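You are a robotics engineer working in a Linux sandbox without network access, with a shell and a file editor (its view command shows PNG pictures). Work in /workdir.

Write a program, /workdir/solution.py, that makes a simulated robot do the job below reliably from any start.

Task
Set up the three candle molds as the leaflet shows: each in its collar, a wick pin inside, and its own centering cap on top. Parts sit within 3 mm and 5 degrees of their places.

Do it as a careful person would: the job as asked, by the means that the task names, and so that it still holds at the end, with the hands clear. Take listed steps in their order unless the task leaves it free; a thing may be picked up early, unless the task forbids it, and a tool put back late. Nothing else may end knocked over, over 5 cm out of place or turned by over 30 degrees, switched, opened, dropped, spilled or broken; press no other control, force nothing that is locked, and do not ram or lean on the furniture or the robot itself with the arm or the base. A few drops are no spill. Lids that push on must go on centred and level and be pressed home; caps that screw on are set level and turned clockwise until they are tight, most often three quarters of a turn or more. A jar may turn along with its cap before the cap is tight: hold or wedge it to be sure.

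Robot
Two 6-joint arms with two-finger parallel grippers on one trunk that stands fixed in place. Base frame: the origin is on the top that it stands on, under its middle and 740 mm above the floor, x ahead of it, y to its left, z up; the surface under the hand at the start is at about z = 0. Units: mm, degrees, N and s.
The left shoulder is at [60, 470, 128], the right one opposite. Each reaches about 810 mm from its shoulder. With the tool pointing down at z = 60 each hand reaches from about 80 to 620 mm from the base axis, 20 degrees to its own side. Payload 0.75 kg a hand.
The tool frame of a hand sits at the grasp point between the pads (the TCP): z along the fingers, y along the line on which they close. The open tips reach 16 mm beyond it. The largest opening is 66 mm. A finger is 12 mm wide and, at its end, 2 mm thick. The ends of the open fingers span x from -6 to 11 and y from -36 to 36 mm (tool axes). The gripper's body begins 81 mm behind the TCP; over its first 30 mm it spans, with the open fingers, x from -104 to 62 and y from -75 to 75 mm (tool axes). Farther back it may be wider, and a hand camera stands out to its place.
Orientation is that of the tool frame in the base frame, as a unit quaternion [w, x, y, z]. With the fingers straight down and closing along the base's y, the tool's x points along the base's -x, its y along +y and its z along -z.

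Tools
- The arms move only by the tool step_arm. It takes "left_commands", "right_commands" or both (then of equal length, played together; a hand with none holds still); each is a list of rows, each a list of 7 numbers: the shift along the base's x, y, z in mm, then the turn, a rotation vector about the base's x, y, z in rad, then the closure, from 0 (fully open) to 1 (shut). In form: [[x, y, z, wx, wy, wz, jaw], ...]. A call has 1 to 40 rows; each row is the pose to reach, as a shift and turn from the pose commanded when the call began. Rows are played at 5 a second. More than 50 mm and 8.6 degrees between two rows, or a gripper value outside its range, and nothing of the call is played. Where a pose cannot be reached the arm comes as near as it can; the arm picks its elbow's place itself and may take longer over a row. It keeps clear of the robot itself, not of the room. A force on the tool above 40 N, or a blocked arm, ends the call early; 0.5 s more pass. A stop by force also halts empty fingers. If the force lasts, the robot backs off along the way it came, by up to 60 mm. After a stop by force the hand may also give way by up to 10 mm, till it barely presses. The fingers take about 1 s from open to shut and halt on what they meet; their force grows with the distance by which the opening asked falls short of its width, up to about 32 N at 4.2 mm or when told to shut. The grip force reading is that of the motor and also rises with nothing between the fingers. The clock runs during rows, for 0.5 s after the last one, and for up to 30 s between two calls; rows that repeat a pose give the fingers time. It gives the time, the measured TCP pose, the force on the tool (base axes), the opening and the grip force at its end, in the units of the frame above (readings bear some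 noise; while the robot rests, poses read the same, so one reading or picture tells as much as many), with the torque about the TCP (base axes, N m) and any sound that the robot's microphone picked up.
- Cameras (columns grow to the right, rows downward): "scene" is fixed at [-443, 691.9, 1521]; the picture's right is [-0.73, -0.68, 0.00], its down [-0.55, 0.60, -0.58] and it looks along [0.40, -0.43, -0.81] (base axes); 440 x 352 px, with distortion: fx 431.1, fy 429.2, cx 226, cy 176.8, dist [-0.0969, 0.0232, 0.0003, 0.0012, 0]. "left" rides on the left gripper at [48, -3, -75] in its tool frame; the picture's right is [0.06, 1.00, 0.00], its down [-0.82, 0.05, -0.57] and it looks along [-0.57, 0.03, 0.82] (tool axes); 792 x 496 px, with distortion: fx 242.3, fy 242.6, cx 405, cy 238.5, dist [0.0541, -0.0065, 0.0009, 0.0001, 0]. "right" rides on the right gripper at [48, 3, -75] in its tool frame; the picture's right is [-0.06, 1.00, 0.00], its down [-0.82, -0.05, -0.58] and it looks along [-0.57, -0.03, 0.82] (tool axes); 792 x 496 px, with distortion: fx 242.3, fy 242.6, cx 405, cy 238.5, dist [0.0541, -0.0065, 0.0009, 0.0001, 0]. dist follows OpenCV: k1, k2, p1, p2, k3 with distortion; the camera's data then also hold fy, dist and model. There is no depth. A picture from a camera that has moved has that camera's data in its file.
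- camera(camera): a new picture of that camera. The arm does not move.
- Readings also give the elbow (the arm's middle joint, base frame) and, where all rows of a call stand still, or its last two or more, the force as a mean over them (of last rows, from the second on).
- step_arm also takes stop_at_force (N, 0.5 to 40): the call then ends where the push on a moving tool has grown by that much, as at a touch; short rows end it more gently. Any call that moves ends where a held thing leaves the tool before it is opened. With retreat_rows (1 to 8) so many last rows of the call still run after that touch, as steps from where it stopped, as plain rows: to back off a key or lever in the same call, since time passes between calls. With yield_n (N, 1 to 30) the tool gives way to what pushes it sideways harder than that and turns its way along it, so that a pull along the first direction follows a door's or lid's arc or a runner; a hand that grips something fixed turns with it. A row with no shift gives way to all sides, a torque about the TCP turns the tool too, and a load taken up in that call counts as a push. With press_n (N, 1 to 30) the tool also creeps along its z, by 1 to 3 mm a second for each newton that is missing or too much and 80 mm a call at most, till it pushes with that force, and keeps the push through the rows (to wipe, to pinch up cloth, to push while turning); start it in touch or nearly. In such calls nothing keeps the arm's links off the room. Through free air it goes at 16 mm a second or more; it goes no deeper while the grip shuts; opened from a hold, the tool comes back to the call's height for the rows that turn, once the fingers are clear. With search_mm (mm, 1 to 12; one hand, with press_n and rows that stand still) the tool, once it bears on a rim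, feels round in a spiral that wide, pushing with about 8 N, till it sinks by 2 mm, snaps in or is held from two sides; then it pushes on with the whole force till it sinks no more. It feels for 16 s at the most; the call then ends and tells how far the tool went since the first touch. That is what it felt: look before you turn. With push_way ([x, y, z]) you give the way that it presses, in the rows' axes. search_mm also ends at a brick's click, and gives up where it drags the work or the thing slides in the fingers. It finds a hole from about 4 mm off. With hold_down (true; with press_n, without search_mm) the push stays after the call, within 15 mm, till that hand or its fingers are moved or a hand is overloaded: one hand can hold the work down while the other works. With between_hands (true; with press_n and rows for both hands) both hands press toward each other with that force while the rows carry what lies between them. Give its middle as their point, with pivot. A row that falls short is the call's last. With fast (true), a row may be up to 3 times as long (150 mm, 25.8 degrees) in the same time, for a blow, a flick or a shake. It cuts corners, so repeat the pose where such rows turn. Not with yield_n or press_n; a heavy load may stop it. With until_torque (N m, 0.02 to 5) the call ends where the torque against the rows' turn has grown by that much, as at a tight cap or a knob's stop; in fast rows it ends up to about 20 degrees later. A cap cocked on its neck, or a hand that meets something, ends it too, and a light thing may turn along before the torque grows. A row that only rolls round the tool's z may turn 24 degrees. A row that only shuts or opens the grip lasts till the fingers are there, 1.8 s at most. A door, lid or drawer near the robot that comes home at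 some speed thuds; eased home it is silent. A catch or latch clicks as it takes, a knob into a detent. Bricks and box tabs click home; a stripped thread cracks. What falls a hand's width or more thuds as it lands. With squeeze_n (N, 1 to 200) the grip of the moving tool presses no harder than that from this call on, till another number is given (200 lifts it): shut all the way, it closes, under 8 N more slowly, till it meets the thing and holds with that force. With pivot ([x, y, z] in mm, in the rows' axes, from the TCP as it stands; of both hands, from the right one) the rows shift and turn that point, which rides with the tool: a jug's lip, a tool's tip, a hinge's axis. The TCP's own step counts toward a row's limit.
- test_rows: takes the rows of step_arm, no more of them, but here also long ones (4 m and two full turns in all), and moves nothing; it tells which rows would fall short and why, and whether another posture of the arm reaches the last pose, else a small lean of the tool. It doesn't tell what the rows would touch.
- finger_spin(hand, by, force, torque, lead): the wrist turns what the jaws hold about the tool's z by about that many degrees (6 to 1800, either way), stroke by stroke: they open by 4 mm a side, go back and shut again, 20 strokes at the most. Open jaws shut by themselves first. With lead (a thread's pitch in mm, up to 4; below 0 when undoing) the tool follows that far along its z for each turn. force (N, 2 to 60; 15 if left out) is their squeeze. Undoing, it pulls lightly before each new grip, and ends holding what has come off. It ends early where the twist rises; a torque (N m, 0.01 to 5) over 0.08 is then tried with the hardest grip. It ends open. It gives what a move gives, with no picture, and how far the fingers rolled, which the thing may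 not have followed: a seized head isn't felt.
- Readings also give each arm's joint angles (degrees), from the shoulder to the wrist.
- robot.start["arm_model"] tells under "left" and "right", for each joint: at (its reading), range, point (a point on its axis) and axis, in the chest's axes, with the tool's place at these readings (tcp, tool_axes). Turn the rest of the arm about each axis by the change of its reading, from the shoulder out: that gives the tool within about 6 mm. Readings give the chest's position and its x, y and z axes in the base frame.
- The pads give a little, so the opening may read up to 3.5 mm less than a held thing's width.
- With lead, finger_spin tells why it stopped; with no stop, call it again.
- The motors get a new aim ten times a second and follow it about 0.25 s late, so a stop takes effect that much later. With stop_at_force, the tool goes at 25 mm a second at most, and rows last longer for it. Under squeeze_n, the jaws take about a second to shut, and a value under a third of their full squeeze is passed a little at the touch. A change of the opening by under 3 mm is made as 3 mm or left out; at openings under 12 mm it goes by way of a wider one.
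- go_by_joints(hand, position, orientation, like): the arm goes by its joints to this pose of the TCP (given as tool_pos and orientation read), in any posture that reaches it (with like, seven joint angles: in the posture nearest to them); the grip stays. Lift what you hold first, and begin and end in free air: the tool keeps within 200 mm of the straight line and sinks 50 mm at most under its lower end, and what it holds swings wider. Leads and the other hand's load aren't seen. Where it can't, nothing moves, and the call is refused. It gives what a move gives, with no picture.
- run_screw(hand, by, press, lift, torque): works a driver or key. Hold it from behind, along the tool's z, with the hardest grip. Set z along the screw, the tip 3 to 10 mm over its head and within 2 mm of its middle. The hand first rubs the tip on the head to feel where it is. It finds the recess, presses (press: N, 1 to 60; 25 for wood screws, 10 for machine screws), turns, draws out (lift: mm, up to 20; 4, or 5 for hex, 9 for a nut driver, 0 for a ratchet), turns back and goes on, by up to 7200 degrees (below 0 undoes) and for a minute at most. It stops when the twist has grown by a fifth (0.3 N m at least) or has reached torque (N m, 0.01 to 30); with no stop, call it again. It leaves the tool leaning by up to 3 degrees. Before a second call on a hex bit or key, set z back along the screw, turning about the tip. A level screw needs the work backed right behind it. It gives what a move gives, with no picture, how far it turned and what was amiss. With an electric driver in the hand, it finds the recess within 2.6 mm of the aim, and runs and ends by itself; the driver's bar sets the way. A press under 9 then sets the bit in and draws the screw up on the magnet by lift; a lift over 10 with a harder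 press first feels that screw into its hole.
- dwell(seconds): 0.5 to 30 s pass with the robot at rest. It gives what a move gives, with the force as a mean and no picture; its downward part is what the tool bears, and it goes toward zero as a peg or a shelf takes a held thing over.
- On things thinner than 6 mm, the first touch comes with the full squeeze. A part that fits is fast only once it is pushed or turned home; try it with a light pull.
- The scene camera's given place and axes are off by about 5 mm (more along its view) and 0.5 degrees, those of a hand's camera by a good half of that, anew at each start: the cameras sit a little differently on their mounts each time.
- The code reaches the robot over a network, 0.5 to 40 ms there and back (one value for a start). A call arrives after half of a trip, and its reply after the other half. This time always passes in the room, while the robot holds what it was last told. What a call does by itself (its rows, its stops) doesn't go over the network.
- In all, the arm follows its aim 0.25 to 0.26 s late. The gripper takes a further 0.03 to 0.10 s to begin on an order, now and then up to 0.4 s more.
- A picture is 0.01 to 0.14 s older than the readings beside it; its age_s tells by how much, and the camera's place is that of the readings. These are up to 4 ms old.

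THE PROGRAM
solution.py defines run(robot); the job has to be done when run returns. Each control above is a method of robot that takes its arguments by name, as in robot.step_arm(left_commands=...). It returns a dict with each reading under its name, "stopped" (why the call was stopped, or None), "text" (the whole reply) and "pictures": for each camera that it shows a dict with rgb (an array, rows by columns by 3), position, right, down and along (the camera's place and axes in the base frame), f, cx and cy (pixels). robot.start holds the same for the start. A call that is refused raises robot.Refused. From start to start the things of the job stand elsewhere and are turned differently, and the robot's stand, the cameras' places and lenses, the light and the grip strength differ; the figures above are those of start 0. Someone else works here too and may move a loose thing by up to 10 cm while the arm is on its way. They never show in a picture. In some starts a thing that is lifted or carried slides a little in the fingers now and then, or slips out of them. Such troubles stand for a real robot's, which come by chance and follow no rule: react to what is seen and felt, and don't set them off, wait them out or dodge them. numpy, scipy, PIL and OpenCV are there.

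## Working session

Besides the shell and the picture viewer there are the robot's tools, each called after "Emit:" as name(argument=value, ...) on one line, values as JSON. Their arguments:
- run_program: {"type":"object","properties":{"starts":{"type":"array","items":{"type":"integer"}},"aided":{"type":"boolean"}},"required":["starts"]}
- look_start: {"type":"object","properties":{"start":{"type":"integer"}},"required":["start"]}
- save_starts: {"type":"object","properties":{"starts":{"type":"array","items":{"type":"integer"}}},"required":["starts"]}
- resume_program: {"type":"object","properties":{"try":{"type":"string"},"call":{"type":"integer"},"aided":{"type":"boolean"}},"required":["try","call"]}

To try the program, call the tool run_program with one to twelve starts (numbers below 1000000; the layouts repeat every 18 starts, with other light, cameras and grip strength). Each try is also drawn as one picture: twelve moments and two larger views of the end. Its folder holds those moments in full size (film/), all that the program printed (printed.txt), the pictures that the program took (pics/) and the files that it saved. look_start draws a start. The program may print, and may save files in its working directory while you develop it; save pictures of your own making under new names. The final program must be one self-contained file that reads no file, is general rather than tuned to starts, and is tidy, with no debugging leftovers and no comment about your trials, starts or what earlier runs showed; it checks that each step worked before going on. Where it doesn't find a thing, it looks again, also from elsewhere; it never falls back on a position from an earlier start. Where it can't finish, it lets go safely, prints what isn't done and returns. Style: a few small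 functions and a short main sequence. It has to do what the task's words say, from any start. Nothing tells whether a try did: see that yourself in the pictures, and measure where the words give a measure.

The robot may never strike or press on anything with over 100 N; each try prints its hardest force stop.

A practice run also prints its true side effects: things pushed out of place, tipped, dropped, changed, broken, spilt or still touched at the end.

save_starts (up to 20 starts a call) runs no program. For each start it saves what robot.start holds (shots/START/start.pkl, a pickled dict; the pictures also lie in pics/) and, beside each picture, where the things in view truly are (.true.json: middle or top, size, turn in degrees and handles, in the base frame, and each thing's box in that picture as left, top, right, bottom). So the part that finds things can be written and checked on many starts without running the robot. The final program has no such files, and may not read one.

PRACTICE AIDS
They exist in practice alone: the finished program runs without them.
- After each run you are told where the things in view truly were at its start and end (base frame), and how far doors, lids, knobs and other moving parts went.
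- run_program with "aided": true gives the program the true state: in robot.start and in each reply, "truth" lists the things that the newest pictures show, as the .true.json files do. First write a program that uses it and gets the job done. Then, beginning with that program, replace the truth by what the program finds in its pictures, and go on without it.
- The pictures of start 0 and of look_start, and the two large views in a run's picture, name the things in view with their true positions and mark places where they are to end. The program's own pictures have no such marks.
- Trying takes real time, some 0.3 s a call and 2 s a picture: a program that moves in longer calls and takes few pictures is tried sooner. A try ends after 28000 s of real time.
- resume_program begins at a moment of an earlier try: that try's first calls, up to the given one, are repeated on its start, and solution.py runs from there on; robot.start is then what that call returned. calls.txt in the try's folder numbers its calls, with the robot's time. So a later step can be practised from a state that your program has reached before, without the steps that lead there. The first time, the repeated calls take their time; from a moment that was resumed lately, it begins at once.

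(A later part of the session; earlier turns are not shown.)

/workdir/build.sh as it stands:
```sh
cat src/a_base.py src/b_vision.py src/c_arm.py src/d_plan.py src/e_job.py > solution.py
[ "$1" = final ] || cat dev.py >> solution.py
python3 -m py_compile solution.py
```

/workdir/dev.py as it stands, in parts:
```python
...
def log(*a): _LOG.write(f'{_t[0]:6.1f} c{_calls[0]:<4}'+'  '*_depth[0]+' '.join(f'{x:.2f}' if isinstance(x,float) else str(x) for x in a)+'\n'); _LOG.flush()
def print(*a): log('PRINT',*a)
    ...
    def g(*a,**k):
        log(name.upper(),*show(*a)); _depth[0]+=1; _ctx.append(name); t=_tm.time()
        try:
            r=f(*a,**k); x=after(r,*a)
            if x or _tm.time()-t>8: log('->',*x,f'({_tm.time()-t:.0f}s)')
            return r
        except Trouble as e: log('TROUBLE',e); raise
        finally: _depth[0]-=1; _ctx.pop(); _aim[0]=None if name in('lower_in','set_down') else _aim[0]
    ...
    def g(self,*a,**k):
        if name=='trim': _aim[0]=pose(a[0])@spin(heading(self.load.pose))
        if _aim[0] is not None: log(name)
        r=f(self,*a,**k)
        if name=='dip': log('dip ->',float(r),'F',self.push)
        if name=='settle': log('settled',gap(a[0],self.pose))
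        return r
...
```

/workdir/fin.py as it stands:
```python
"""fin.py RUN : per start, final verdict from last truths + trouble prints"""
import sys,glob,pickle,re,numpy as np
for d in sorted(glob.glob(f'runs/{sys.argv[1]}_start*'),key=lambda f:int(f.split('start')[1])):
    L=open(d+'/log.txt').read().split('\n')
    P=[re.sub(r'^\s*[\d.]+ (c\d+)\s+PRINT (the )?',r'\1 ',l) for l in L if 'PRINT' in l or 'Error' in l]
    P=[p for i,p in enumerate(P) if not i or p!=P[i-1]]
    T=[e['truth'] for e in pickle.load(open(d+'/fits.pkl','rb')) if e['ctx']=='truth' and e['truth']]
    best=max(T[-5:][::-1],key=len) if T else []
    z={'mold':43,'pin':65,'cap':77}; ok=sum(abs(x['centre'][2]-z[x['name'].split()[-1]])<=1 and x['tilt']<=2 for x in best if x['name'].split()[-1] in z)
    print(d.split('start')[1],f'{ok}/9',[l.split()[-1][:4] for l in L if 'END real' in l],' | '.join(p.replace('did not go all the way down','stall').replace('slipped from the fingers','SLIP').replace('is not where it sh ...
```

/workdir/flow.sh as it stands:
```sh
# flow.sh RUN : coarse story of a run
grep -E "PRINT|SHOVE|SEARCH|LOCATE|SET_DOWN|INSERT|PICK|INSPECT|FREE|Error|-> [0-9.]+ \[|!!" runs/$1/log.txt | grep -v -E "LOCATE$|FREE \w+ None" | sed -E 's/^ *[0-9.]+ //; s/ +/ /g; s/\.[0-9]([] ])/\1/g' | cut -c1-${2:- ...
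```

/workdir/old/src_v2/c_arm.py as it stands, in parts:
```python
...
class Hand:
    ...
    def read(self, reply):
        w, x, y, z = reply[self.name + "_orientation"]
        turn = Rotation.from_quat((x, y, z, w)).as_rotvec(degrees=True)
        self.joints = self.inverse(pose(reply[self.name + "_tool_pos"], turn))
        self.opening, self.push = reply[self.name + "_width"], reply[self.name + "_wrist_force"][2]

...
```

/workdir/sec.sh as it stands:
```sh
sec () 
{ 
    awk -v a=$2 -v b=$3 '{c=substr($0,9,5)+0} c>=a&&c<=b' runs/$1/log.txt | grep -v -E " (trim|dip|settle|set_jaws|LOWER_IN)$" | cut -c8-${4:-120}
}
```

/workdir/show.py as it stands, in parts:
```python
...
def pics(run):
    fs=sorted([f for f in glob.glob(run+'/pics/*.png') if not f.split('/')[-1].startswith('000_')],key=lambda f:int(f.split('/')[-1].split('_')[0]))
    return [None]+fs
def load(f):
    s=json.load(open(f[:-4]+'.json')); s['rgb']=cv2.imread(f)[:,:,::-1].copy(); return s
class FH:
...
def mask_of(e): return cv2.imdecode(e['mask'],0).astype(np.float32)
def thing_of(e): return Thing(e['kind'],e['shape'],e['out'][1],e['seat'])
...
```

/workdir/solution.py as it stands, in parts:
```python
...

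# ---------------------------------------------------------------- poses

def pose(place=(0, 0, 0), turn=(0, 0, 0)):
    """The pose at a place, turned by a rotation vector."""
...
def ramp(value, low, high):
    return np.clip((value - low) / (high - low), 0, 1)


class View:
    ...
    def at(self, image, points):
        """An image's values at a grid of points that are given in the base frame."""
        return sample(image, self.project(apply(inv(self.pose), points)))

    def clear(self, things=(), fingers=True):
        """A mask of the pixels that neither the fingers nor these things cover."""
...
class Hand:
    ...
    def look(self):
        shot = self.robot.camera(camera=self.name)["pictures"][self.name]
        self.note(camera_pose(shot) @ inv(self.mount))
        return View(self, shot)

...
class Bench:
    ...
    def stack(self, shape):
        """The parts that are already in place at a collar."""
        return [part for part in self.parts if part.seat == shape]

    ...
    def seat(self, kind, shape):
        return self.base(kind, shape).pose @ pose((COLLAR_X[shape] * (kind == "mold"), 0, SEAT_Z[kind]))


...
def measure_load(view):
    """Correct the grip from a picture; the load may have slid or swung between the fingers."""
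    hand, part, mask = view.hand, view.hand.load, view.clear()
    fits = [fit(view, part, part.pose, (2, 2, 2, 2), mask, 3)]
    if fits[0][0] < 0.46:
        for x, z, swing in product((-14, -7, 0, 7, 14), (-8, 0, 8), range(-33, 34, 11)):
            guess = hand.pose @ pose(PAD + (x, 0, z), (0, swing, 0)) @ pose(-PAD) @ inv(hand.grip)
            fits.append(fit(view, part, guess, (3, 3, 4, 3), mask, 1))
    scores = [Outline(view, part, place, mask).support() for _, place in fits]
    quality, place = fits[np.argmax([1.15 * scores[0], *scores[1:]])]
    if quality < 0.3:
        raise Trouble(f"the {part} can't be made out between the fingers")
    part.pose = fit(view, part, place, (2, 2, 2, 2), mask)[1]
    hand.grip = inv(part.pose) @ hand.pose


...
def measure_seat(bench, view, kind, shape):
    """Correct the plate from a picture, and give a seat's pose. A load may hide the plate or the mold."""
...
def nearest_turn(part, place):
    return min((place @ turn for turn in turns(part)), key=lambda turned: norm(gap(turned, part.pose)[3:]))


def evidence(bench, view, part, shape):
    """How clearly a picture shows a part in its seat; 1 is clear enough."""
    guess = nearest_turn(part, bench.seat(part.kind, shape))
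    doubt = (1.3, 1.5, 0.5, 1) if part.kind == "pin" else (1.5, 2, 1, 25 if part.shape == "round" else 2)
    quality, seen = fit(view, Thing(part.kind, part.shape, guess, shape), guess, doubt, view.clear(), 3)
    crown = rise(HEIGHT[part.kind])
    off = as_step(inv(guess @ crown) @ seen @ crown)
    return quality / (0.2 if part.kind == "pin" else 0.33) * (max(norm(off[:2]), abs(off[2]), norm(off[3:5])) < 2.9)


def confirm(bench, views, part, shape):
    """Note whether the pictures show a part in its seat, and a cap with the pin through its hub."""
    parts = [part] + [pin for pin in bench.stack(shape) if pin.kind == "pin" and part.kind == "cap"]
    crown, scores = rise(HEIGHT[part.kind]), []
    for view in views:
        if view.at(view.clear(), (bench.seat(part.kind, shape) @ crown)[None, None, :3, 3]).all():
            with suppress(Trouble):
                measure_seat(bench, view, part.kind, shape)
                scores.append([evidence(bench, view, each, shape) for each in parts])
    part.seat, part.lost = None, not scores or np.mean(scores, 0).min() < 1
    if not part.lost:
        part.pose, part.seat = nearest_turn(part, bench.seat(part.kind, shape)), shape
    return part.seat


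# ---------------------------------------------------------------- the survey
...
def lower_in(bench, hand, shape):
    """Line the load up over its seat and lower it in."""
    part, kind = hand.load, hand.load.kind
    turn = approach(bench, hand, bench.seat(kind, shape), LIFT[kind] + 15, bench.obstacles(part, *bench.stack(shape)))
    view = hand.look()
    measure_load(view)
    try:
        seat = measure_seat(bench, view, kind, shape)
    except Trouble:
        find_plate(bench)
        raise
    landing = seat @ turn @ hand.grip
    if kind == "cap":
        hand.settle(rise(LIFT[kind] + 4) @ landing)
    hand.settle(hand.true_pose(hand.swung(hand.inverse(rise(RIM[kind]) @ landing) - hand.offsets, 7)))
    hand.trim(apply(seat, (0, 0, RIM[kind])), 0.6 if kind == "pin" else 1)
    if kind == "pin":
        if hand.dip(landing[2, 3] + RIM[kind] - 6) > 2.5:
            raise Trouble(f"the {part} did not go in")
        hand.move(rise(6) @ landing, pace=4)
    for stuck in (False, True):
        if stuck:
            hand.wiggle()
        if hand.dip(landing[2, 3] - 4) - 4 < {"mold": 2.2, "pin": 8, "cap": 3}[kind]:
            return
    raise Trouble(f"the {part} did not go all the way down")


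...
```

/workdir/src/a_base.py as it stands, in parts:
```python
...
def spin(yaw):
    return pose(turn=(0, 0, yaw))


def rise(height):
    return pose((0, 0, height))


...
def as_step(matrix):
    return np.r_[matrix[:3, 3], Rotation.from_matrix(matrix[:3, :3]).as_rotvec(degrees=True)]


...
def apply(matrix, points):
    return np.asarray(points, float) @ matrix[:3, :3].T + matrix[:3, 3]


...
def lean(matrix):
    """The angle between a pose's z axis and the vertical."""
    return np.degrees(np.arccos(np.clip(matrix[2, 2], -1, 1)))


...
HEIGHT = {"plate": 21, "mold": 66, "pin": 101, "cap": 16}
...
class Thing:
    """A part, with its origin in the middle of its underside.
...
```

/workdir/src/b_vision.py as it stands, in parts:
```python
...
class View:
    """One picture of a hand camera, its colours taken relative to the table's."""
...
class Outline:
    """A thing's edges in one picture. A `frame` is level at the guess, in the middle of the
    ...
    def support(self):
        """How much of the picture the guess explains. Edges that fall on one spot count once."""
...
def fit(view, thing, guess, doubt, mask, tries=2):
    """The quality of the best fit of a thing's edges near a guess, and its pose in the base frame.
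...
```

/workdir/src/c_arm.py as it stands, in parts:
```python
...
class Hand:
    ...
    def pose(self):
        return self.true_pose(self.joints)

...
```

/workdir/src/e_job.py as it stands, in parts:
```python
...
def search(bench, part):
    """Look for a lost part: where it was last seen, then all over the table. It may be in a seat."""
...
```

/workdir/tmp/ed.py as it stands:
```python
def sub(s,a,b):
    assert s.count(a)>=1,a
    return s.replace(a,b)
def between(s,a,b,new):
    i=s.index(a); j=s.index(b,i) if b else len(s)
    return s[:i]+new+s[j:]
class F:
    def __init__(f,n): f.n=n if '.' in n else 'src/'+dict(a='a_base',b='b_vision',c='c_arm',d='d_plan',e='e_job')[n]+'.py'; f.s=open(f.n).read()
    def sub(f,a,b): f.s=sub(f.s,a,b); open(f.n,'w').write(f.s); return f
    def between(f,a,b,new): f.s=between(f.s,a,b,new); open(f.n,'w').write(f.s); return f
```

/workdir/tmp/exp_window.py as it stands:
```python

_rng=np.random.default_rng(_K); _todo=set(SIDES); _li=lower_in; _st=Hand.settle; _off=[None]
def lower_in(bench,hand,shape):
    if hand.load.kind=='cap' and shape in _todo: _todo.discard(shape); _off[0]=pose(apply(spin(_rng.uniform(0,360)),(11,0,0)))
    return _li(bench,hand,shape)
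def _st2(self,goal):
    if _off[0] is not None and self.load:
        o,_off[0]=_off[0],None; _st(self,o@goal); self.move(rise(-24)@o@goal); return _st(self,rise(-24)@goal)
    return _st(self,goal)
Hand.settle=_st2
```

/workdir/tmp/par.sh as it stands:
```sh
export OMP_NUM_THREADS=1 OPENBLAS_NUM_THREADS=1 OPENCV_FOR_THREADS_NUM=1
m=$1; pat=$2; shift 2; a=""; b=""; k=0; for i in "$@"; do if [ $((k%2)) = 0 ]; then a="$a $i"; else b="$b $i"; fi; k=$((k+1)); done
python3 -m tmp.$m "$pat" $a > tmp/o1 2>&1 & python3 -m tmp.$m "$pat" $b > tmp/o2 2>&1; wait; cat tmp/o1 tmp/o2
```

```bash
cd /workdir; python3 fin.py 036 | cut -c1-330
cat > tmp/hub.py <<'E'
from show import *
np.set_printoptions(suppress=True,precision=2,linewidth=200)
def data(pats):
    for run in sorted(sum((glob.glob(f'runs/{r}') for r in pats),[])):
        F=pickle.load(open(run+'/fits.pkl','rb')); P=pics(run); T={-e['n']:e['truth'] for e in F if e['ctx']=='truth'}
        for a,e in zip(F,F[1:]):
            if e['ctx']=='confirm' and e['kind']=='pin' and a.get('kind')=='cap' and a['n']==e['n']:
                near=lambda k:[x for m in (e['n'],e['n']-1,e['n']+1) for x in T.get(m) or [] if k in x['name'] and norm(e['guess'][:2,3]-x['centre'][:2])<20]
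                pin,cap=near('pin'),near('cap')
                if pin and cap and abs(cap[0]['centre'][2]-77)<2: yield run,e,a,View(FH(e),load(P[e['n']])),pin[0]['tilt']>3
if __name__=='__main__':
    out=[]
    for run,e,a,v,bad in data(sys.argv[2:]):
        t=Thing('pin','round',e['guess'],e['seat']); m=mask_of(e); g=e['guess']
        alt=[fit(v,t,g@spin(y)@pose(turn=(0,8,0)),(1,1.5,1.5,1),m,1) for y in range(0,360,45)]
        sup=[Outline(v,t,p,m).support() for _,p in (e['out'],*alt)]
        out.append((run[5:],e['n'],e['seat'],bad,e['out'][0],max(q for q,_ in alt),sup[0],max(sup[1:])))
    pickle.dump(out,open(f'tmp/hub_{sys.argv[2][:3]}.pkl','wb'))
E
sh tmp/par.sh hub x '036_start*' '035_start*'
cat > tmp/hub2.py <<'E'
import pickle,glob,numpy as np
D=sum((pickle.load(open(f,'rb')) for f in glob.glob('tmp/hub_*.pkl')),[]); A=np.array([d[3:] for d in D],float); np.set_printoptions(suppress=True,precision=2,linewidth=200)
for b in(0,1):
    X=A[A[:,0]==b]; print('bad' if b else 'good',len(X))
    for n,x in (('q',X[:,1]),('alt',X[:,2]),('q-alt',X[:,1]-X[:,2]),('sup ratio',X[:,3]/(X[:,4]+1e-3))): print('  ',n,np.percentile(x,[0,2,10,50,90,98,100]))
E
python3 tmp/hub2.py
```

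```text
131 8/9 ['956.'] c79 square mold SLIP | c307 round cap does not sit right | c420 hexagon cap does not sit right | c525 Not in place: hexagon cap
132 8/9 ['1188'] c79 square mold SLIP | c269 round cap does not sit right | c583 Not in place: square cap
133 9/9 ['1066'] c299 square cap does not sit right | c536 DONE
134 8/9 ['1370'] c69 round mold stall | c80 round mold stall | c97 plate GONE | c115 plate GONE | c176 square mold SLIP | c413 left hand does not settle | c425 square cap stall | c444 square cap does not sit right | c674 Not in place: round cap
good 271
   q [0.   0.08 0.39 0.5  0.59 0.64 0.68]
   alt [0.2  0.23 0.27 0.35 0.51 0.59 0.68]
   q-alt [-0.61 -0.23 -0.01  0.13  0.24  0.27  0.32]
   sup ratio [0.   0.34 0.83 1.62 2.61 3.22 3.48]
bad 183
   q [0.   0.07 0.1  0.24 0.34 0.39 0.48]
   alt [0.26 0.29 0.33 0.47 0.6  0.68 0.73]
   q-alt [-0.67 -0.55 -0.42 -0.21 -0.05  0.01  0.09]
   sup ratio [0.   0.02 0.05 0.3  0.75 1.23 1.45]
```

```bash
cd /workdir; sh tmp/par.sh hub x '027_start*' '028_start*'; cat > tmp/hub3.py <<'E'
import pickle,glob,numpy as np
np.set_printoptions(suppress=True,precision=2,linewidth=200)
D=sorted(sum((pickle.load(open(f,'rb')) for f in glob.glob('tmp/hub_*.pkl')),[]),key=lambda d:(d[0],d[2],d[1]))
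import re
G={}
for d in D:
    L=open(f'runs/{d[0]}/log.txt').read() if d[0] not in G else None
    if L: 
        g=0; m={}
        for l in L.split('\n'):
            if re.search('INSPECT|SEARCH|CONFIRM|PICK',l): g+=1
            x=re.search(r'\[pic (\d+)',l)
            if x: m[int(x.group(1))]=g
        G[d[0]]=m
S={}
for d in D: S.setdefault((d[0],d[2],G[d[0]][d[1]],d[3]),[]).append(d[4:])
for multi in(0,1):
  for b in(False,True):
    X=[(k,np.array(v)) for k,v in S.items() if k[3]==b and (len(v)>1)==multi]; print('multi' if multi else 'single','bad' if b else 'good',len(X))
    for n,f in (('q',lambda a:a[:,0].mean()),('q/alt',lambda a:a[:,0].sum()/a[:,1].sum()),('sup',lambda a:a[:,2].sum()/a[:,3].sum())):
        x=np.sort([f(a) for _,a in X]); print('  ',n,x[-7:] if b else x[:9],np.median(x).round(2))
E
python3 tmp/hub3.py
```

```text
single good 114
   q [0.3  0.35 0.36 0.37 0.37 0.37 0.38 0.38 0.38] 0.48
   q/alt [0.8  0.98 1.01 1.04 1.04 1.06 1.06 1.06 1.08] 1.49
   sup [0.65 1.04 1.04 1.06 1.11 1.13 1.19 1.19 1.2 ] 1.99
single bad 14
   q [0.24 0.24 0.26 0.26 0.27 0.28 0.36] 0.23
   q/alt [0.55 0.58 0.58 0.6  0.61 0.66 0.98] 0.53
   sup [0.31 0.32 0.35 0.35 0.5  0.63 1.08] 0.31
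multi good 126
   q [0.31 0.32 0.32 0.34 0.35 0.35 0.36 0.38 0.39] 0.5
   q/alt [0.71 0.74 0.79 0.82 0.84 0.86 0.88 0.89 0.92] 1.27
   sup [0.8  0.85 0.86 0.87 0.88 0.93 0.93 0.94 0.98] 1.41
multi bad 31
   q [0.26 0.26 0.27 0.27 0.27 0.28 0.29] 0.24
   q/alt [0.58 0.59 0.6  0.61 0.61 0.66 0.68] 0.51
   sup [0.36 0.37 0.45 0.49 0.49 0.52 0.64] 0.28
```

```bash
cd /workdir; cat >> tmp/hub3.py <<'E'
print('----')
Fs={'med q':lambda a:np.median(a[:,0]),'top half q':lambda a:np.sort(a[:,0])[len(a)//2:].mean(),'mean q-.4alt':lambda a:(a[:,0]-.4*a[:,1]).mean(),'med q-.4alt':lambda a:np.median(a[:,0]-.4*a[:,1]),'med q-.7alt':lambda a:np.median(a[:,0]-.7*a[:,1]),'med sup':lambda a:np.median(a[:,2]/(a[:,3]+1e-3))}
for n,f in Fs.items():
    o=''
    for multi in(1,0):
        g,b=(np.sort([f(np.array(v)) for k,v in S.items() if k[3]==bad and (len(v)>1)==multi]) for bad in(False,True)); o+=f' | bad {b[-3:]} good {g[:4]} {np.median(g):.2f}'
    print(n,o)
E
python3 tmp/hub3.py | sed -n '/----/,$p'
```

```text
----
med q  | bad [0.3  0.31 0.32] good [0.29 0.32 0.39 0.4 ] 0.50 | bad [0.27 0.28 0.36] good [0.3  0.35 0.36 0.37] 0.48
top half q  | bad [0.35 0.35 0.35] good [0.46 0.47 0.47 0.48] 0.55 | bad [0.27 0.28 0.36] good [0.3  0.35 0.36 0.37] 0.48
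mean q-.4alt  | bad [0.1  0.1  0.11] good [0.14 0.15 0.17 0.18] 0.34 | bad [0.09 0.14 0.16] good [0.18 0.2  0.23 0.24] 0.35
med q-.4alt  | bad [0.12 0.12 0.15] good [0.17 0.21 0.21 0.21] 0.35 | bad [0.09 0.14 0.16] good [0.18 0.2  0.23 0.24] 0.35
med q-.7alt  | bad [-0.02 -0.01  0.01] good [-0.01  0.07  0.11  0.11] 0.23 | bad [-0.04 -0.02  0.08] good [0.05 0.09 0.12 0.13] 0.26
med sup  | bad [0.53 0.56 0.56] good [0.47 0.65 0.7  0.78] 1.43 | bad [0.5  0.63 1.08] good [0.65 1.04 1.04 1.06] 1.99
```

```bash
cd /workdir; cat > tmp/conf.py <<'E'
from show import *
import re
np.set_printoptions(suppress=True,precision=2,linewidth=200)
S={}
for run in sorted(sum((glob.glob(f'runs/{r}_start*') for r in sys.argv[1:]),[])):
    F=pickle.load(open(run+'/fits.pkl','rb')); T={-e['n']:e['truth'] for e in F if e['ctx']=='truth'}; g=0; G={}
    for l in open(run+'/log.txt'):
        if re.search('INSPECT|SEARCH|CONFIRM|PICK',l): g+=1
        x=re.search(r'\[pic (\d+)',l)
        if x: G[int(x.group(1))]=g
    for a,e in zip(F,F[1:]):
        if e['ctx']=='confirm' and e['kind']!='plate' and e['doubt'][1] in(1.5,2):
            k=e['kind']+('+cap' if e['kind']=='pin' and a.get('kind')=='cap' and a['n']==e['n'] else '')
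            crown=rise(HEIGHT[e['kind']]); off=as_step(inv(e['guess']@crown)@e['out'][1]@crown); q=e['out'][0]*(max(norm(off[:2]),abs(off[2]),norm(off[3:5]))<2.9)
            z={'mold':43,'pin':65,'cap':77}
            there=lambda kind:any(kind in x['name'] and norm(e['guess'][:2,3]-x['centre'][:2])<12 and abs(x['centre'][2]-z[kind])<=2 and x['tilt']<4 for m in range(e['n']-1,e['n']+2) if G.get(m)==G[e['n']] for x in T.get(m) or [])
            if k=='pin+cap' and not there('cap'): continue
            s=S.setdefault((k,run[5:],e['seat'],G[e['n']]),[[],False]); s[0].append(q); s[1]|=there(e['kind'])
for k in('mold','pin','cap','pin+cap'):
  for multi in(0,1):
    f=lambda a:np.sort(a)[len(a)//2:].mean()
    g,b=(np.sort([f(v[0]) for kk,v in S.items() if kk[0]==k and v[1]==ok and (len(v[0])>1)==multi]) for ok in(True,False))
    print(k,'multi' if multi else 'single',len(b),'bad',b[-6:],len(g),'good',g[:8],np.median(g).round(2) if len(g) else '')
E
python3 tmp/conf.py 027 028 029 030 035 036
```

```text
mold single 5 bad [0.   0.02 0.03 0.04 0.18] 160 good [0.44 0.46 0.48 0.5  0.51 0.51 0.51 0.51] 0.6
mold multi 47 bad [0.17 0.21 0.21 0.22 0.33 0.65] 0 good [] 
pin single 6 bad [0.   0.   0.04 0.06 0.09 0.1 ] 153 good [0.18 0.2  0.23 0.23 0.24 0.26 0.26 0.26] 0.43
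pin multi 27 bad [0.1  0.11 0.11 0.12 0.13 0.14] 6 good [0.42 0.43 0.44 0.45 0.45 0.48] 0.44
cap single 7 bad [0.   0.14 0.14 0.17 0.17 0.22] 161 good [0.44 0.46 0.47 0.47 0.48 0.48 0.48 0.49] 0.56
cap multi 31 bad [0.26 0.26 0.27 0.29 0.29 0.32] 189 good [0.51 0.51 0.52 0.53 0.53 0.54 0.54 0.54] 0.6
pin+cap single 4 bad [0.21 0.21 0.22 0.24] 157 good [0.   0.   0.   0.14 0.21 0.21 0.22 0.24] 0.47
pin+cap multi 31 bad [0.28 0.31 0.32 0.32 0.34 0.34] 158 good [0.42 0.46 0.47 0.47 0.48 0.48 0.48 0.48] 0.55
```

```bash
cd /workdir; cat >> tmp/conf.py <<'E'
for kk,v in S.items():
    if kk[0]=='mold' and not v[1] and np.sort(v[0])[len(v[0])//2:].mean()>.3: print(kk,np.array(v[0]))
E
python3 tmp/conf.py 027 028 029 030 035 036 | tail -2; sh flow.sh 036_start134 | sed -n '1,22p' | cut -c1-80; grep -m12 -E "\[pic.*mold" runs/036_start134/log.txt | cut -c1-110 | sed -n '1p;6p;12p'
```

```text
('mold', '027_start92', 'hexagon', 10) [0.13 0.53 0.  ]
('mold', '035_start125', 'round', 3) [0.   0.63 0.66 0.66 0.6  0.  ]
c42 PICK left round mold [99 -5 -0]
c54 INSERT left round mold round
c69 PRINT the round mold did not go all the way down
c80 PRINT the round mold did not go all the way down
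c97 PRINT the plate is not where it should be
c115 PRINT the plate is not where it should be
c115 PRINT the plate is not where it should be
c115 FREE left round mold
c115 SET_DOWN left round mold [300. 260. 0.]
c127 SEARCH round mold [299. 261 -1]
c139 -> 0.56 [267 303 -2] 0.76 (18s)
c139 PICK left round mold [267 303 -2]
c148 INSERT left round mold round
c165 PICK right square mold [ 184 -198 0. ]
c175 INSERT right square mold square
c176 !! stopped in row 12 (right hand): the held thing left the tool; the comman
c176 PRINT the square mold slipped from the fingers
c176 PRINT the square mold slipped from the fingers
c178 SEARCH square mold [ 257 -110. 44. ]
c191 -> 0.64 [ 210. -139 0] 0.20 (19s)
c191 PICK right square mold [ 210. -139 0]
c200 INSERT right square mold square
 169.1 c87        [pic 25 right ] round mold [298.0, 504.0, 252.0] t6 y-80.0
 184.8 c97        [pic 30 right ] round mold [296.0, 504.0, 253.0] t5 y-79.0
 241.8 c113       [pic 36 right ] round mold [296.0, 503.0, 247.0] t4 y-81.0
```

```bash
cd /workdir; . ./sec.sh; sec 036_start134 54 116 130 | grep -v -E "\[pic.*right|^c[0-9]+ +\. \[" | cut -c1-110 | head -48; sec 035_start125 64 80 130 | grep -E "pic|round mold " | cut -c1-100 | head -8; python3 show.py 036_start134 22 23 24 31
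```

```text
c54    [pic 21 left ] 
c54    fit round mold held  q 0.37 [ 1.9  0.7 -0.1  0.4 -1.1 -0.2]
c54    fit round mold held  q 0.63 [-0.6  0.9 -0.5  0.9  0.8  0.1]
c54    -> width 45.60 (24s)
c54  INSERT left round mold round
c56      [pic 22 left ] 
c56      fit round mold held  q 0.53 [-1.2 -0.4  1.2 -0.4  1.  -0.9]
c56      fit round mold held  q 0.53 [-0.1  0.1  0.1  0.1  0.1 -0.6]
c56      fit plate   q 0.66 [-0.2 -1.4  0.8 -0.1  0.2 -0.1]
c59      settled [ 0.6  0.1 -2.6  0.1 -0.   0. ]
c67      dip -> 11.33 F 7.90
c67      wiggle
c69      dip -> 11.12 F 10.80
c69      TROUBLE the round mold did not go all the way down
c69    PRINT the round mold did not go all the way down
c71      [pic 23 left ] 
c71      fit round mold held  q 0.49 [ 0.7  1.3  0.6  1.2 -0.7  0.5]
c71      fit round mold held  q 0.51 [ 0.  -0.1  0.  -0.  -0.   0. ]
c71      fit plate   q 0.68 [-0.1 -0.   0.2 -0.   0.1  0. ]
c72      settled [-0.2  0.4  0.4  0.1  0.  -0.1]
c78      dip -> 11.42 F 9.40
c78      wiggle
c80      dip -> 10.32 F 13.60
c80      TROUBLE the round mold did not go all the way down
c80    PRINT the round mold did not go all the way down
c83      [pic 24 left ] 
c83      fit round mold held  q 0.54 [-1.7 -3.9 -0.  -3.3  1.3 -0.2]
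c83      fit round mold held  q 0.54 [-0.  -0.   0.1 -0.  -0.  -0.2]
c83      fit plate   q 0.00 [ 0.  0. -0.  0.  0.  0.]
c83      fit plate   q 0.00 [ 0.  0. -0.  0.  0.  0.]
c83      FIND_PLATE
c97        fit plate   q 0.58 [ 0.2  1.9  0.3  0.5  0.1 -1.1]
c97        fit plate   q 0.66 [ 0.7  1.6 -0.4  0.   0.5 -1.3]
c97        fit plate   q 0.57 [ 0.4  1.4 -0.2  0.1  0.8 -1.2]
c97        fit plate   q 0.51 [ 1.   1.6  0.2 -0.1 -0.8 -1.3]
c97        fit plate   q 0.48 [ 0.6  1.7 -0.9  0.3 -1.  -1.5]
c97        fit plate   q 0.60 [-0.2  1.2  1.  -0.2  0.4 -1.2]
c97        -> (46s)
c97      TROUBLE the plate is not where it should be
c97    PRINT the plate is not where it should be
c101     [pic 31 left ] round mold [324.0, 36.0, 84.0] t39 y109.0
c101     fit round mold held  q 0.44 [-1.8 -1.3 -0.1 -1.2  1.6  0.2]
c101     fit round mold held  q 0.46 [-0.  -0.  -0.1 -0.   0.  -0.1]
c101     fit plate   q 0.00 [-0.  0.  0. -0.  0. -0.]
c101     fit plate   q 0.00 [-0.  0.  0. -0.  0. -0.]
c101     FIND_PLATE
c115       fit plate   q 0.59 [ 0.3  0.1  0.3  0.4  0.1 -1.1]
c115       fit plate   q 0.66 [-0.3  0.   0.  -0.1  0.6 -1.3]
c66    [pic 23 right ] round mold [240.0, 1.0, 46.0] t2 y-74.0
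c66    CONFIRM round mold round
c66      fit round mold  round q 0.58 [-3.5 -0.8  4.1 -0.1  1.2 -5.2]
c66    TROUBLE the round mold does not sit right
c66  PRINT the round mold does not sit right
c68  SEARCH round mold [241.5   4.7  12.7]
c71    [pic 24 left ] round mold [240.0, 1.0, 46.0] t2 y-74.0
c73    [pic 25 left ] round mold [240.0, 1.0, 46.0] t2 y-74.0
```

View /workdir/tmp/a.png

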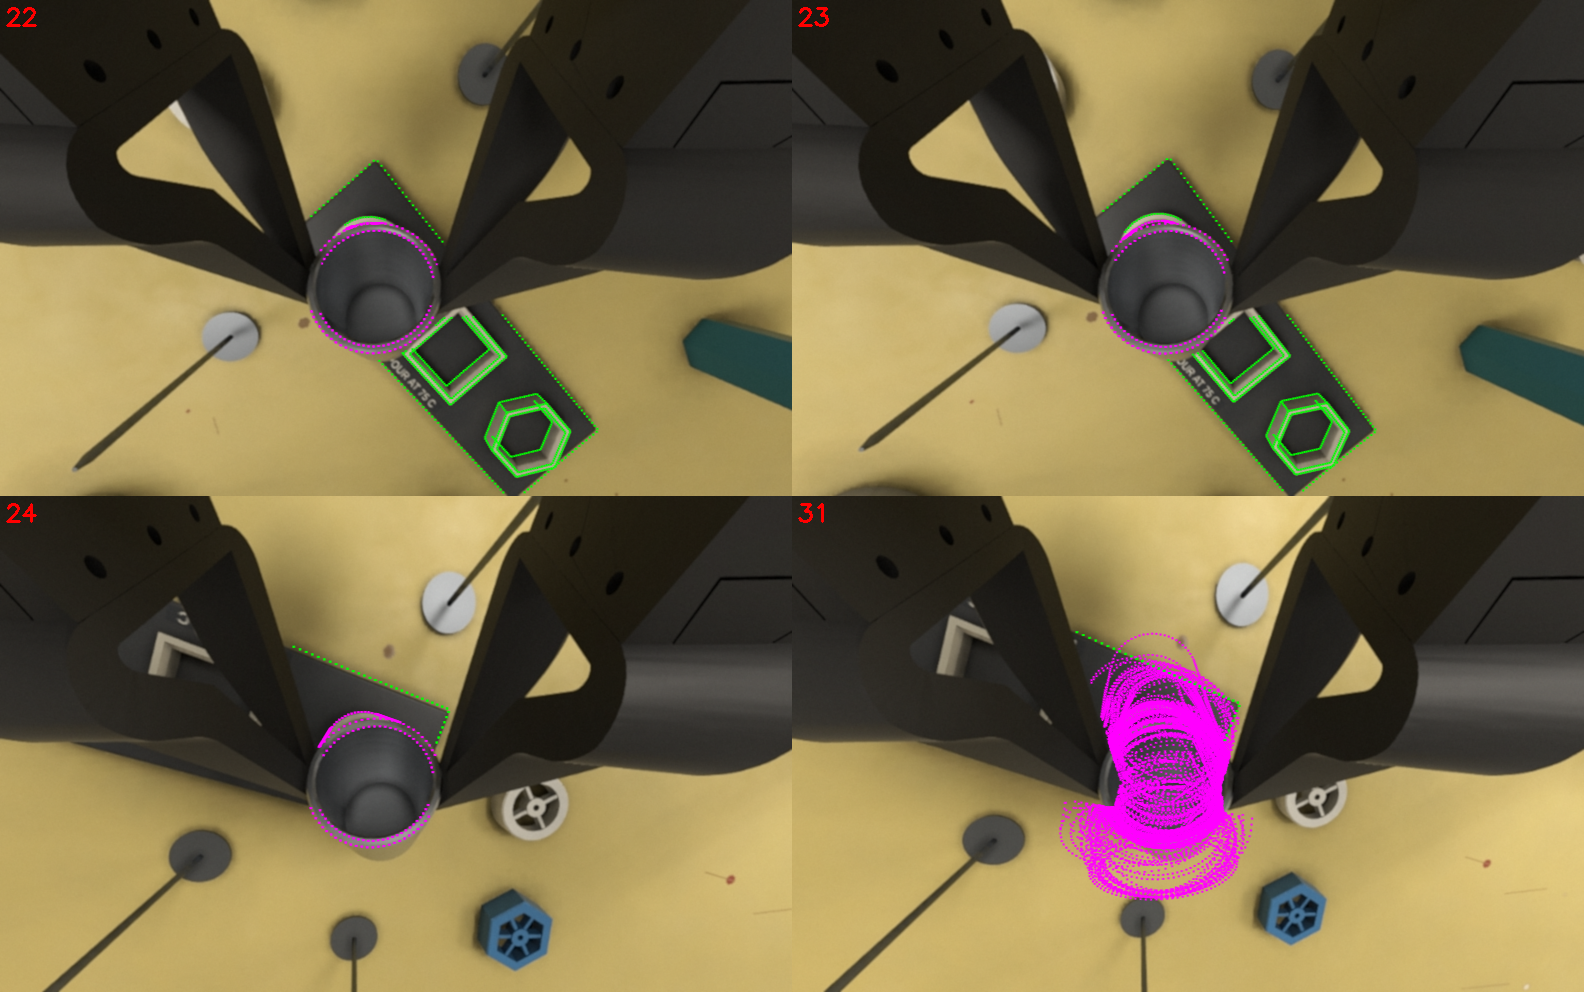

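```bash
cd /workdir; cat > tmp/load.py <<'E'
from show import *
np.set_printoptions(suppress=True,precision=1,linewidth=200)
def loads(pats):
    for run in sorted(sum((glob.glob(f'runs/{r}_start*') for r in pats),[])):
        F=pickle.load(open(run+'/fits.pkl','rb')); T={-e['n']:e['truth'] for e in F if e['ctx']=='truth'}; G={}
        for e in F:
            if e.get('held') and e['kind']!='plate': G.setdefault(e['n'],[]).append(e)
        for n,E in G.items():
            c=apply(E[0]['guess'],(0,0,HEIGHT[E[0]['kind']]/2)); X=[x for x in T.get(n) or [] if E[0]['kind'] in x['name'] and norm(c-x['centre'])<45]
            if X: yield run,n,E,min(X,key=lambda x:norm(c-x['centre']))
if __name__=='__main__':
    Q={}
    for run,n,E,x in loads(sys.argv[1:]):
        a,b=E[0],E[-1]; name=str(thing_of(a)); Q.setdefault(name,[]).append((a['out'][0],abs(lean(b['out'][1])-x['tilt'])))
        turn=np.degrees(np.arccos(np.clip(a['guess'][:3,2]@b['out'][1][:3,2],-1,1)))
        if turn>7 or abs(lean(b['out'][1])-x['tilt'])>5: print(run[5:].replace('start',''),n,name,a['ctx'][:5],'q %.2f>%.2f'%(a['out'][0],b['out'][0]),'turn %.0f lean prior %.0f fit %.0f true %d'%(turn,lean(a['guess']),lean(b['out'][1]),x['tilt']))
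    for k,v in Q.items(): v=np.array(v); print(k,len(v),'q',np.percentile(v[:,0],[2,10,50]).round(2).tolist(),'err',np.percentile(v[:,1],[50,90,98]))
E
python3 tmp/load.py 027 028 029 030 035 036
```

```text
027_83 21 round mold pick q 0.35>0.32 turn 16 lean prior 1 fit 17 true 0
027_83 22 round mold lower q 0.34>0.54 turn 16 lean prior 1 fit 17 true 17
027_89 65 square cap lower q 0.38>0.54 turn 30 lean prior 1 fit 31 true 0
027_89 66 square cap lower q 0.27>0.47 turn 8 lean prior 1 fit 8 true 9
027_92 45 hexagon mold pick q 0.40>0.43 turn 11 lean prior 86 fit 97 true 87
027_92 46 hexagon mold set_d q 0.37>0.46 turn 18 lean prior 1 fit 19 true 11
035_123 60 pin lower q 0.34>0.59 turn 13 lean prior 0 fit 13 true 12
035_126 70 square cap lower q 0.19>0.43 turn 23 lean prior 2 fit 25 true 24
036_134 21 round mold pick q 0.37>0.63 turn 35 lean prior 1 fit 34 true 1
036_134 22 round mold lower q 0.53>0.53 turn 1 lean prior 1 fit 1 true 34
036_134 23 round mold lower q 0.49>0.51 turn 1 lean prior 0 fit 1 true 34
036_134 24 round mold lower q 0.54>0.54 turn 4 lean prior 1 fit 4 true 36
036_134 31 round mold lower q 0.44>0.46 turn 5 lean prior 0 fit 5 true 39
036_134 38 round mold set_d q 0.48>0.43 turn 6 lean prior 0 fit 6 true 43
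036_134 98 square cap lower q 0.19>0.44 turn 36 lean prior 5 fit 41 true 12
036_134 99 square cap lower q 0.50>0.51 turn 0 lean prior 1 fit 0 true 56
round mold 160 q [0.36, 0.41, 0.51] err [ 0.4  1.  33.1]
square mold 117 q [0.43, 0.46, 0.53] err [0.4 0.8 1. ]
hexagon mold 136 q [0.4, 0.47, 0.56] err [0.4 0.9 1.7]
pin 363 q [0.44, 0.5, 0.59] err [0.5 1.2 1.9]
round cap 147 q [0.45, 0.48, 0.53] err [0.4 0.8 1.1]
square cap 149 q [0.33, 0.41, 0.48] err [0.5 1.  3.2]
hexagon cap 139 q [0.4, 0.44, 0.5] err [0.5 0.9 1.2]
```

```bash
cd /workdir; cat > tmp/load2.py <<'E'
from tmp.load import *
out=[]
for run,n,E,x in loads(sys.argv[2:]):
    if len(E)<20: continue
    v=View(FH(E[0]),load(pics(run)[n])); m=mask_of(E[0]); t=Thing(E[0]['kind'],E[0]['shape']); E=E[:106]
    ok=np.array([abs(lean(e['out'][1])-x['tilt'])<5 and norm(apply(e['out'][1],(0,0,HEIGHT[t.kind]/2))-x['centre'])<14 for e in E])
    far=np.array([np.degrees(np.arccos(np.clip(E[0]['out'][1][:3,2]@e['out'][1][:3,2],-1,1)))>6 for e in E])
    S=np.array([Outline(v,t,e['out'][1],m).support() for e in E]); i=np.argmax(S*far)
    out.append((round(S[i]/(S[0]+1e-6),2),run[5:].replace('start',''),n,str(t),E[0]['ctx'][:5],'prior',bool(ok[0]),'alt',bool(ok[i]),round(float(E[0]['out'][0]),2),round(float(E[i]['out'][0]),2),'near %.2f'%(max(S*~far)/(S[0]+1e-6))))
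print(len(out))
for o in sorted(out,reverse=True):
    if o[0]>.93 or not o[6]: print(*o)
E
sh tmp/par.sh load2 x 027 028 029 035 036 030
```

```text
65
7.35 027_89 66 square cap lower prior False alt True 0.27 0.47 near 2.14
4.17 027_83 22 round mold lower prior False alt True 0.34 0.54 near 1.19
3.8 027_92 36 hexagon mold pick prior True alt False 0.29 0.51 near 11.62
2.11 036_134 21 round mold pick prior True alt False 0.37 0.5 near 1.46
2.08 027_92 46 hexagon mold set_d prior False alt False 0.37 0.46 near 1.35
1.45 027_91 67 round cap pick prior True alt False 0.3 0.32 near 4.88
1.42 036_134 98 square cap lower prior False alt False 0.19 0.45 near 1.18
1.36 036_132 46 pin lower prior True alt False 0.39 0.47 near 1.68
1.19 027_92 62 pin lower prior True alt False 0.4 0.45 near 1.53
1.13 036_134 31 round mold lower prior False alt False 0.44 0.49 near 1.38
1.12 027_94 37 pin lower prior True alt True 0.41 0.43 near 1.19
1.05 027_92 45 hexagon mold pick prior True alt False 0.4 0.41 near 1.02
1.02 036_134 72 pin lower prior True alt False 0.42 0.42 near 1.05
1.02 027_86 77 hexagon cap lower prior True alt True 0.25 0.27 near 4.05
1.0 029_116 36 round mold set_d prior True alt False 0.43 0.31 near 1.46
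0.97 036_131 55 pin lower prior True alt False 0.45 0.41 near 1.00
55
4.49 035_126 70 square cap lower prior False alt True 0.19 0.43 near 1.29
3.85 035_123 60 pin lower prior False alt True 0.34 0.57 near 1.54
```

```bash
cd /workdir; python3 - <<'E'
exec(open('tmp/ed.py').read())
e=F('e')
e.sub('''    scores = [Outline(view, part, place, mask).support() for _, place in fits]
    quality, place = fits[np.argmax([1.15 * scores[0], *scores[1:]])]
''','''    scores = [Outline(view, part, place, mask).support() / (1 + ramp(lean(inv(part.pose) @ place), 4, 11))
              for _, place in fits]
    quality, place = fits[np.argmax([1.15 * scores[0], *scores[1:]])]
''')
e.between('def evidence(','\n\n# ------','''def evidence(bench, view, part, shape):
    """How well a picture fits a part in its seat."""
    guess = nearest_turn(part, bench.seat(part.kind, shape))
    doubt = (1.3, 1.5, 0.5, 1) if part.kind == "pin" else (1.5, 2, 1, 25 if part.shape == "round" else 2)
    quality, seen = fit(view, Thing(part.kind, part.shape, guess, shape), guess, doubt, view.clear(), 3)
    crown = rise(HEIGHT[part.kind])
    off = as_step(inv(guess @ crown) @ seen @ crown)
    return quality * (max(norm(off[:2]), abs(off[2]), norm(off[3:5])) < 2.9)


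def confirm(bench, views, part, shape):
    """Note whether the better half of the pictures shows a part in its seat, a cap with the pin through its hub."""
    parts = [part] + [pin for pin in bench.stack(shape) if pin.kind == "pin" and part.kind == "cap"]
    crown, scores = rise(HEIGHT[part.kind]), []
    for view in views:
        if view.at(view.clear(), (bench.seat(part.kind, shape) @ crown)[None, None, :3, 3]).all():
            with suppress(Trouble):
                measure_seat(bench, view, part.kind, shape)
                scores.append([evidence(bench, view, each, shape) for each in parts])
    score = np.sort(scores, 0)[len(scores) // 2:].mean(0).min() if scores else 0
    part.seat, part.lost = None, score < (0.2 if part.kind == "pin" else 0.39)
    if not part.lost:
        part.pose, part.seat = nearest_turn(part, bench.seat(part.kind, shape)), shape
    return part.seat
''')
e.sub('''    view = hand.look()
    measure_load(view)
    try:''','''    hand.failures.append(bench.seat(kind, shape) @ turn @ hand.grip)
    view = hand.look()
    measure_load(view)
    try:''')
e.sub('''{"mold": 2.2, "pin": 8, "cap": 3}[kind]:
            return
''','''{"mold": 2.2, "pin": 8, "cap": 3}[kind]:
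            hand.failures.pop()
            return
''')
E
sh build.sh; cat tmp/exp_window.py >> solution.py
```

```text
(no output)
```

Emit:
run_program(starts=[131,132,134,135], aided=true)

```text
start 131: the program ran to its end; ended at 866 s after 495 calls; force stops 0; side effects: none; picture: runs/037_start131/film.png
truly, at the start (base frame, mm): pouring plate middle [160.0, 70.0, 11.0], turned 84.0 degrees; round mold middle [305.0, -146.0, 33.0], turned -47.0 degrees; wick pin middle [322.0, 53.0, 51.0], turned 153.0 degrees; round centering cap middle [358.0, 442.0, 8.0], turned 146.0 degrees; square mold middle [200.0, -324.0, 33.0], turned 72.0 degrees; wick pin middle [410.0, 261.0, 51.0], turned -142.0 degrees; square centering cap middle [368.0, 151.0, 8.0], turned -9.0 degrees; hexagon mold middle [306.0, -341.0, 33.0], turned 13.0 degrees; wick pin middle [435.0, -35.0, 51.0], turned 41.0 degrees; hexagon centering cap middle [215.0, 384.0, 8.0], turned -171.0 degrees; leaflet middle [629.0, -34.0, 133.0], turned -85.0 degrees
truly, at the end (base frame, mm): pouring plate middle [160.0, 70.0, 11.0], turned 84.0 degrees; round mold middle [149.0, -30.0, 43.0], turned -97.0 degrees; wick pin middle [160.0, 70.0, 65.0], turned 111.0 degrees; round centering cap middle [149.0, -31.0, 77.0], turned 38.0 degrees; square mold middle [160.0, 70.0, 43.0], turned -6.0 degrees; square centering cap middle [160.0, 70.0, 77.0], turned -96.0 degrees; hexagon mold middle [170.0, 169.0, 43.0], turned 84.0 degrees; wick pin middle [170.0, 169.0, 65.0], turned 27.0 degrees; hexagon centering cap middle [170.0, 170.0, 77.0], turned -96.0 degrees

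start 132: the program ran to its end; ended at 1407 s after 741 calls; force stops 0; side effects: none; picture: runs/037_start132/film.png
truly, at the start (base frame, mm): pouring plate middle [202.0, -18.0, 11.0], turned -109.0 degrees; round mold middle [48.0, -212.0, 33.0], turned -141.0 degrees; wick pin middle [370.0, 115.0, 51.0], turned 137.0 degrees; round centering cap middle [299.0, 250.0, 8.0], turned -97.0 degrees; square mold middle [295.0, -320.0, 33.0], turned -1.0 degrees; wick pin middle [110.0, 255.0, 51.0], turned 43.0 degrees; square centering cap middle [375.0, 36.0, 8.0], turned -1.0 degrees; hexagon mold middle [406.0, -378.0, 33.0], turned 42.0 degrees; wick pin middle [411.0, -140.0, 51.0], turned -7.0 degrees; hexagon centering cap middle [430.0, 200.0, 8.0], turned 137.0 degrees; leaflet middle [583.0, -85.0, 133.0], turned -90.0 degrees
truly, at the end (base frame, mm): pouring plate middle [202.0, -18.0, 11.0], turned -109.0 degrees; round mold middle [234.0, 77.0, 43.0], turned -148.0 degrees; wick pin middle [234.0, 77.0, 65.0], turned 89.0 degrees; round centering cap middle [234.0, 77.0, 77.0], turned -125.0 degrees; square mold middle [202.0, -18.0, 43.0], turned 161.0 degrees; wick pin middle [169.0, -112.0, 65.0], turned 41.0 degrees; square centering cap middle [202.0, -18.0, 77.0], turned -109.0 degrees; hexagon mold middle [169.0, -112.0, 43.0], turned 71.0 degrees; wick pin middle [202.0, -18.0, 65.0], turned 20.0 degrees; hexagon centering cap middle [169.0, -112.0, 77.0], turned 71.0 degrees

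start 134: the program ran to its end; ended at 1104 s after 596 calls; force stops 0; side effects: none; picture: runs/037_start134/film.png
truly, at the start (base frame, mm): pouring plate middle [307.0, -70.0, 11.0], turned -91.0 degrees; round mold middle [101.0, -5.0, 33.0], turned -85.0 degrees; wick pin middle [459.0, 70.0, 51.0], turned 98.0 degrees; round centering cap middle [310.0, 171.0, 8.0], turned 45.0 degrees; square mold middle [183.0, -197.0, 33.0], turned 38.0 degrees; wick pin middle [191.0, 55.0, 51.0], turned -132.0 degrees; square centering cap middle [139.0, 283.0, 8.0], turned -165.0 degrees; hexagon mold middle [480.0, -238.0, 33.0], turned 12.0 degrees; wick pin middle [415.0, -57.0, 51.0], turned 8.0 degrees; hexagon centering cap middle [418.0, 201.0, 8.0], turned -166.0 degrees; leaflet middle [686.0, -14.0, 133.0], turned -91.0 degrees
truly, at the end (base frame, mm): pouring plate middle [307.0, -70.0, 11.0], turned -91.0 degrees; round mold middle [310.0, 30.0, 43.0], turned -68.0 degrees; wick pin middle [305.0, -170.0, 65.0], turned 97.0 degrees; round centering cap middle [310.0, 30.0, 77.0], turned 60.0 degrees; square mold middle [308.0, -70.0, 43.0], turned -2.0 degrees; square centering cap middle [307.0, -70.0, 77.0], turned 88.0 degrees; hexagon mold middle [305.0, -170.0, 43.0], turned -151.0 degrees; wick pin middle [308.0, -70.0, 65.0], turned -27.0 degrees; hexagon centering cap middle [305.0, -170.0, 77.0], turned -151.0 degrees

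start 135: the program ran to its end; ended at 956 s after 558 calls; force stops 0; side effects: none; picture: runs/037_start135/film.png
truly, at the start (base frame, mm): pouring plate middle [247.0, -13.0, 11.0], turned 88.0 degrees; round mold middle [332.0, 191.0, 33.0], turned -117.0 degrees; wick pin middle [0.0, -217.0, 51.0], turned -154.0 degrees; round centering cap middle [-6.0, -329.0, 8.0], turned -96.0 degrees; square mold middle [293.0, 382.0, 33.0], turned -82.0 degrees; wick pin middle [152.0, -10.0, 51.0], turned -5.0 degrees; square centering cap middle [205.0, -476.0, 8.0], turned 162.0 degrees; hexagon centering cap middle [344.0, -339.0, 8.0], turned 99.0 degrees
truly, at the end (base frame, mm): pouring plate middle [247.0, -12.0, 11.0], turned 88.0 degrees; round mold middle [244.0, -112.0, 43.0], turned -137.0 degrees; wick pin middle [244.0, -113.0, 65.0], turned 175.0 degrees; round centering cap middle [243.0, -112.0, 77.0], turned -107.0 degrees; square mold middle [247.0, -13.0, 43.0], turned -92.0 degrees; square centering cap middle [246.0, -13.0, 77.0], turned 179.0 degrees; hexagon mold middle [250.0, 88.0, 43.0], turned -92.0 degrees; wick pin middle [250.0, 88.0, 65.0], turned -75.0 degrees; hexagon centering cap middle [250.0, 88.0, 77.0], turned 148.0 degrees
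```

```bash
cd /workdir; python3 fin.py 037 | cut -c1-400; cp -r src old/src_v9; sh build.sh
```

```text
131 9/9 ['924.'] c222 left hand does not settle | c300 round cap does not sit right | c375 square cap does not sit right | c409 square cap does not sit right | c447 hexagon cap does not sit right | c495 DONE
132 9/9 ['1584'] c250 round cap does not sit right | c288 round cap does not sit right | c325 round cap does not sit right | c358 round cap does not sit right | c398 square cap GONE | c446 square cap does not sit right | c511 left hand does not settle | c519 left hand does not settle | c519 hexagon cap can't be set down as it is held | c567 hexagon cap does not sit right | c602 hexagon cap does no
134 9/9 ['1261'] c78 square mold GONE | c130 hexagon mold SLIP | c155 hexagon mold SLIP | c390 round cap does not sit right | c451 left hand does not settle | c542 hexagon cap does not sit right | c596 DONE
135 9/9 ['1072'] c265 round cap does not sit right | c369 hexagon cap does not sit right | c405 hexagon cap does not sit right | c468 square cap does not sit right | c502 square cap does not sit right | c558 DONE
```

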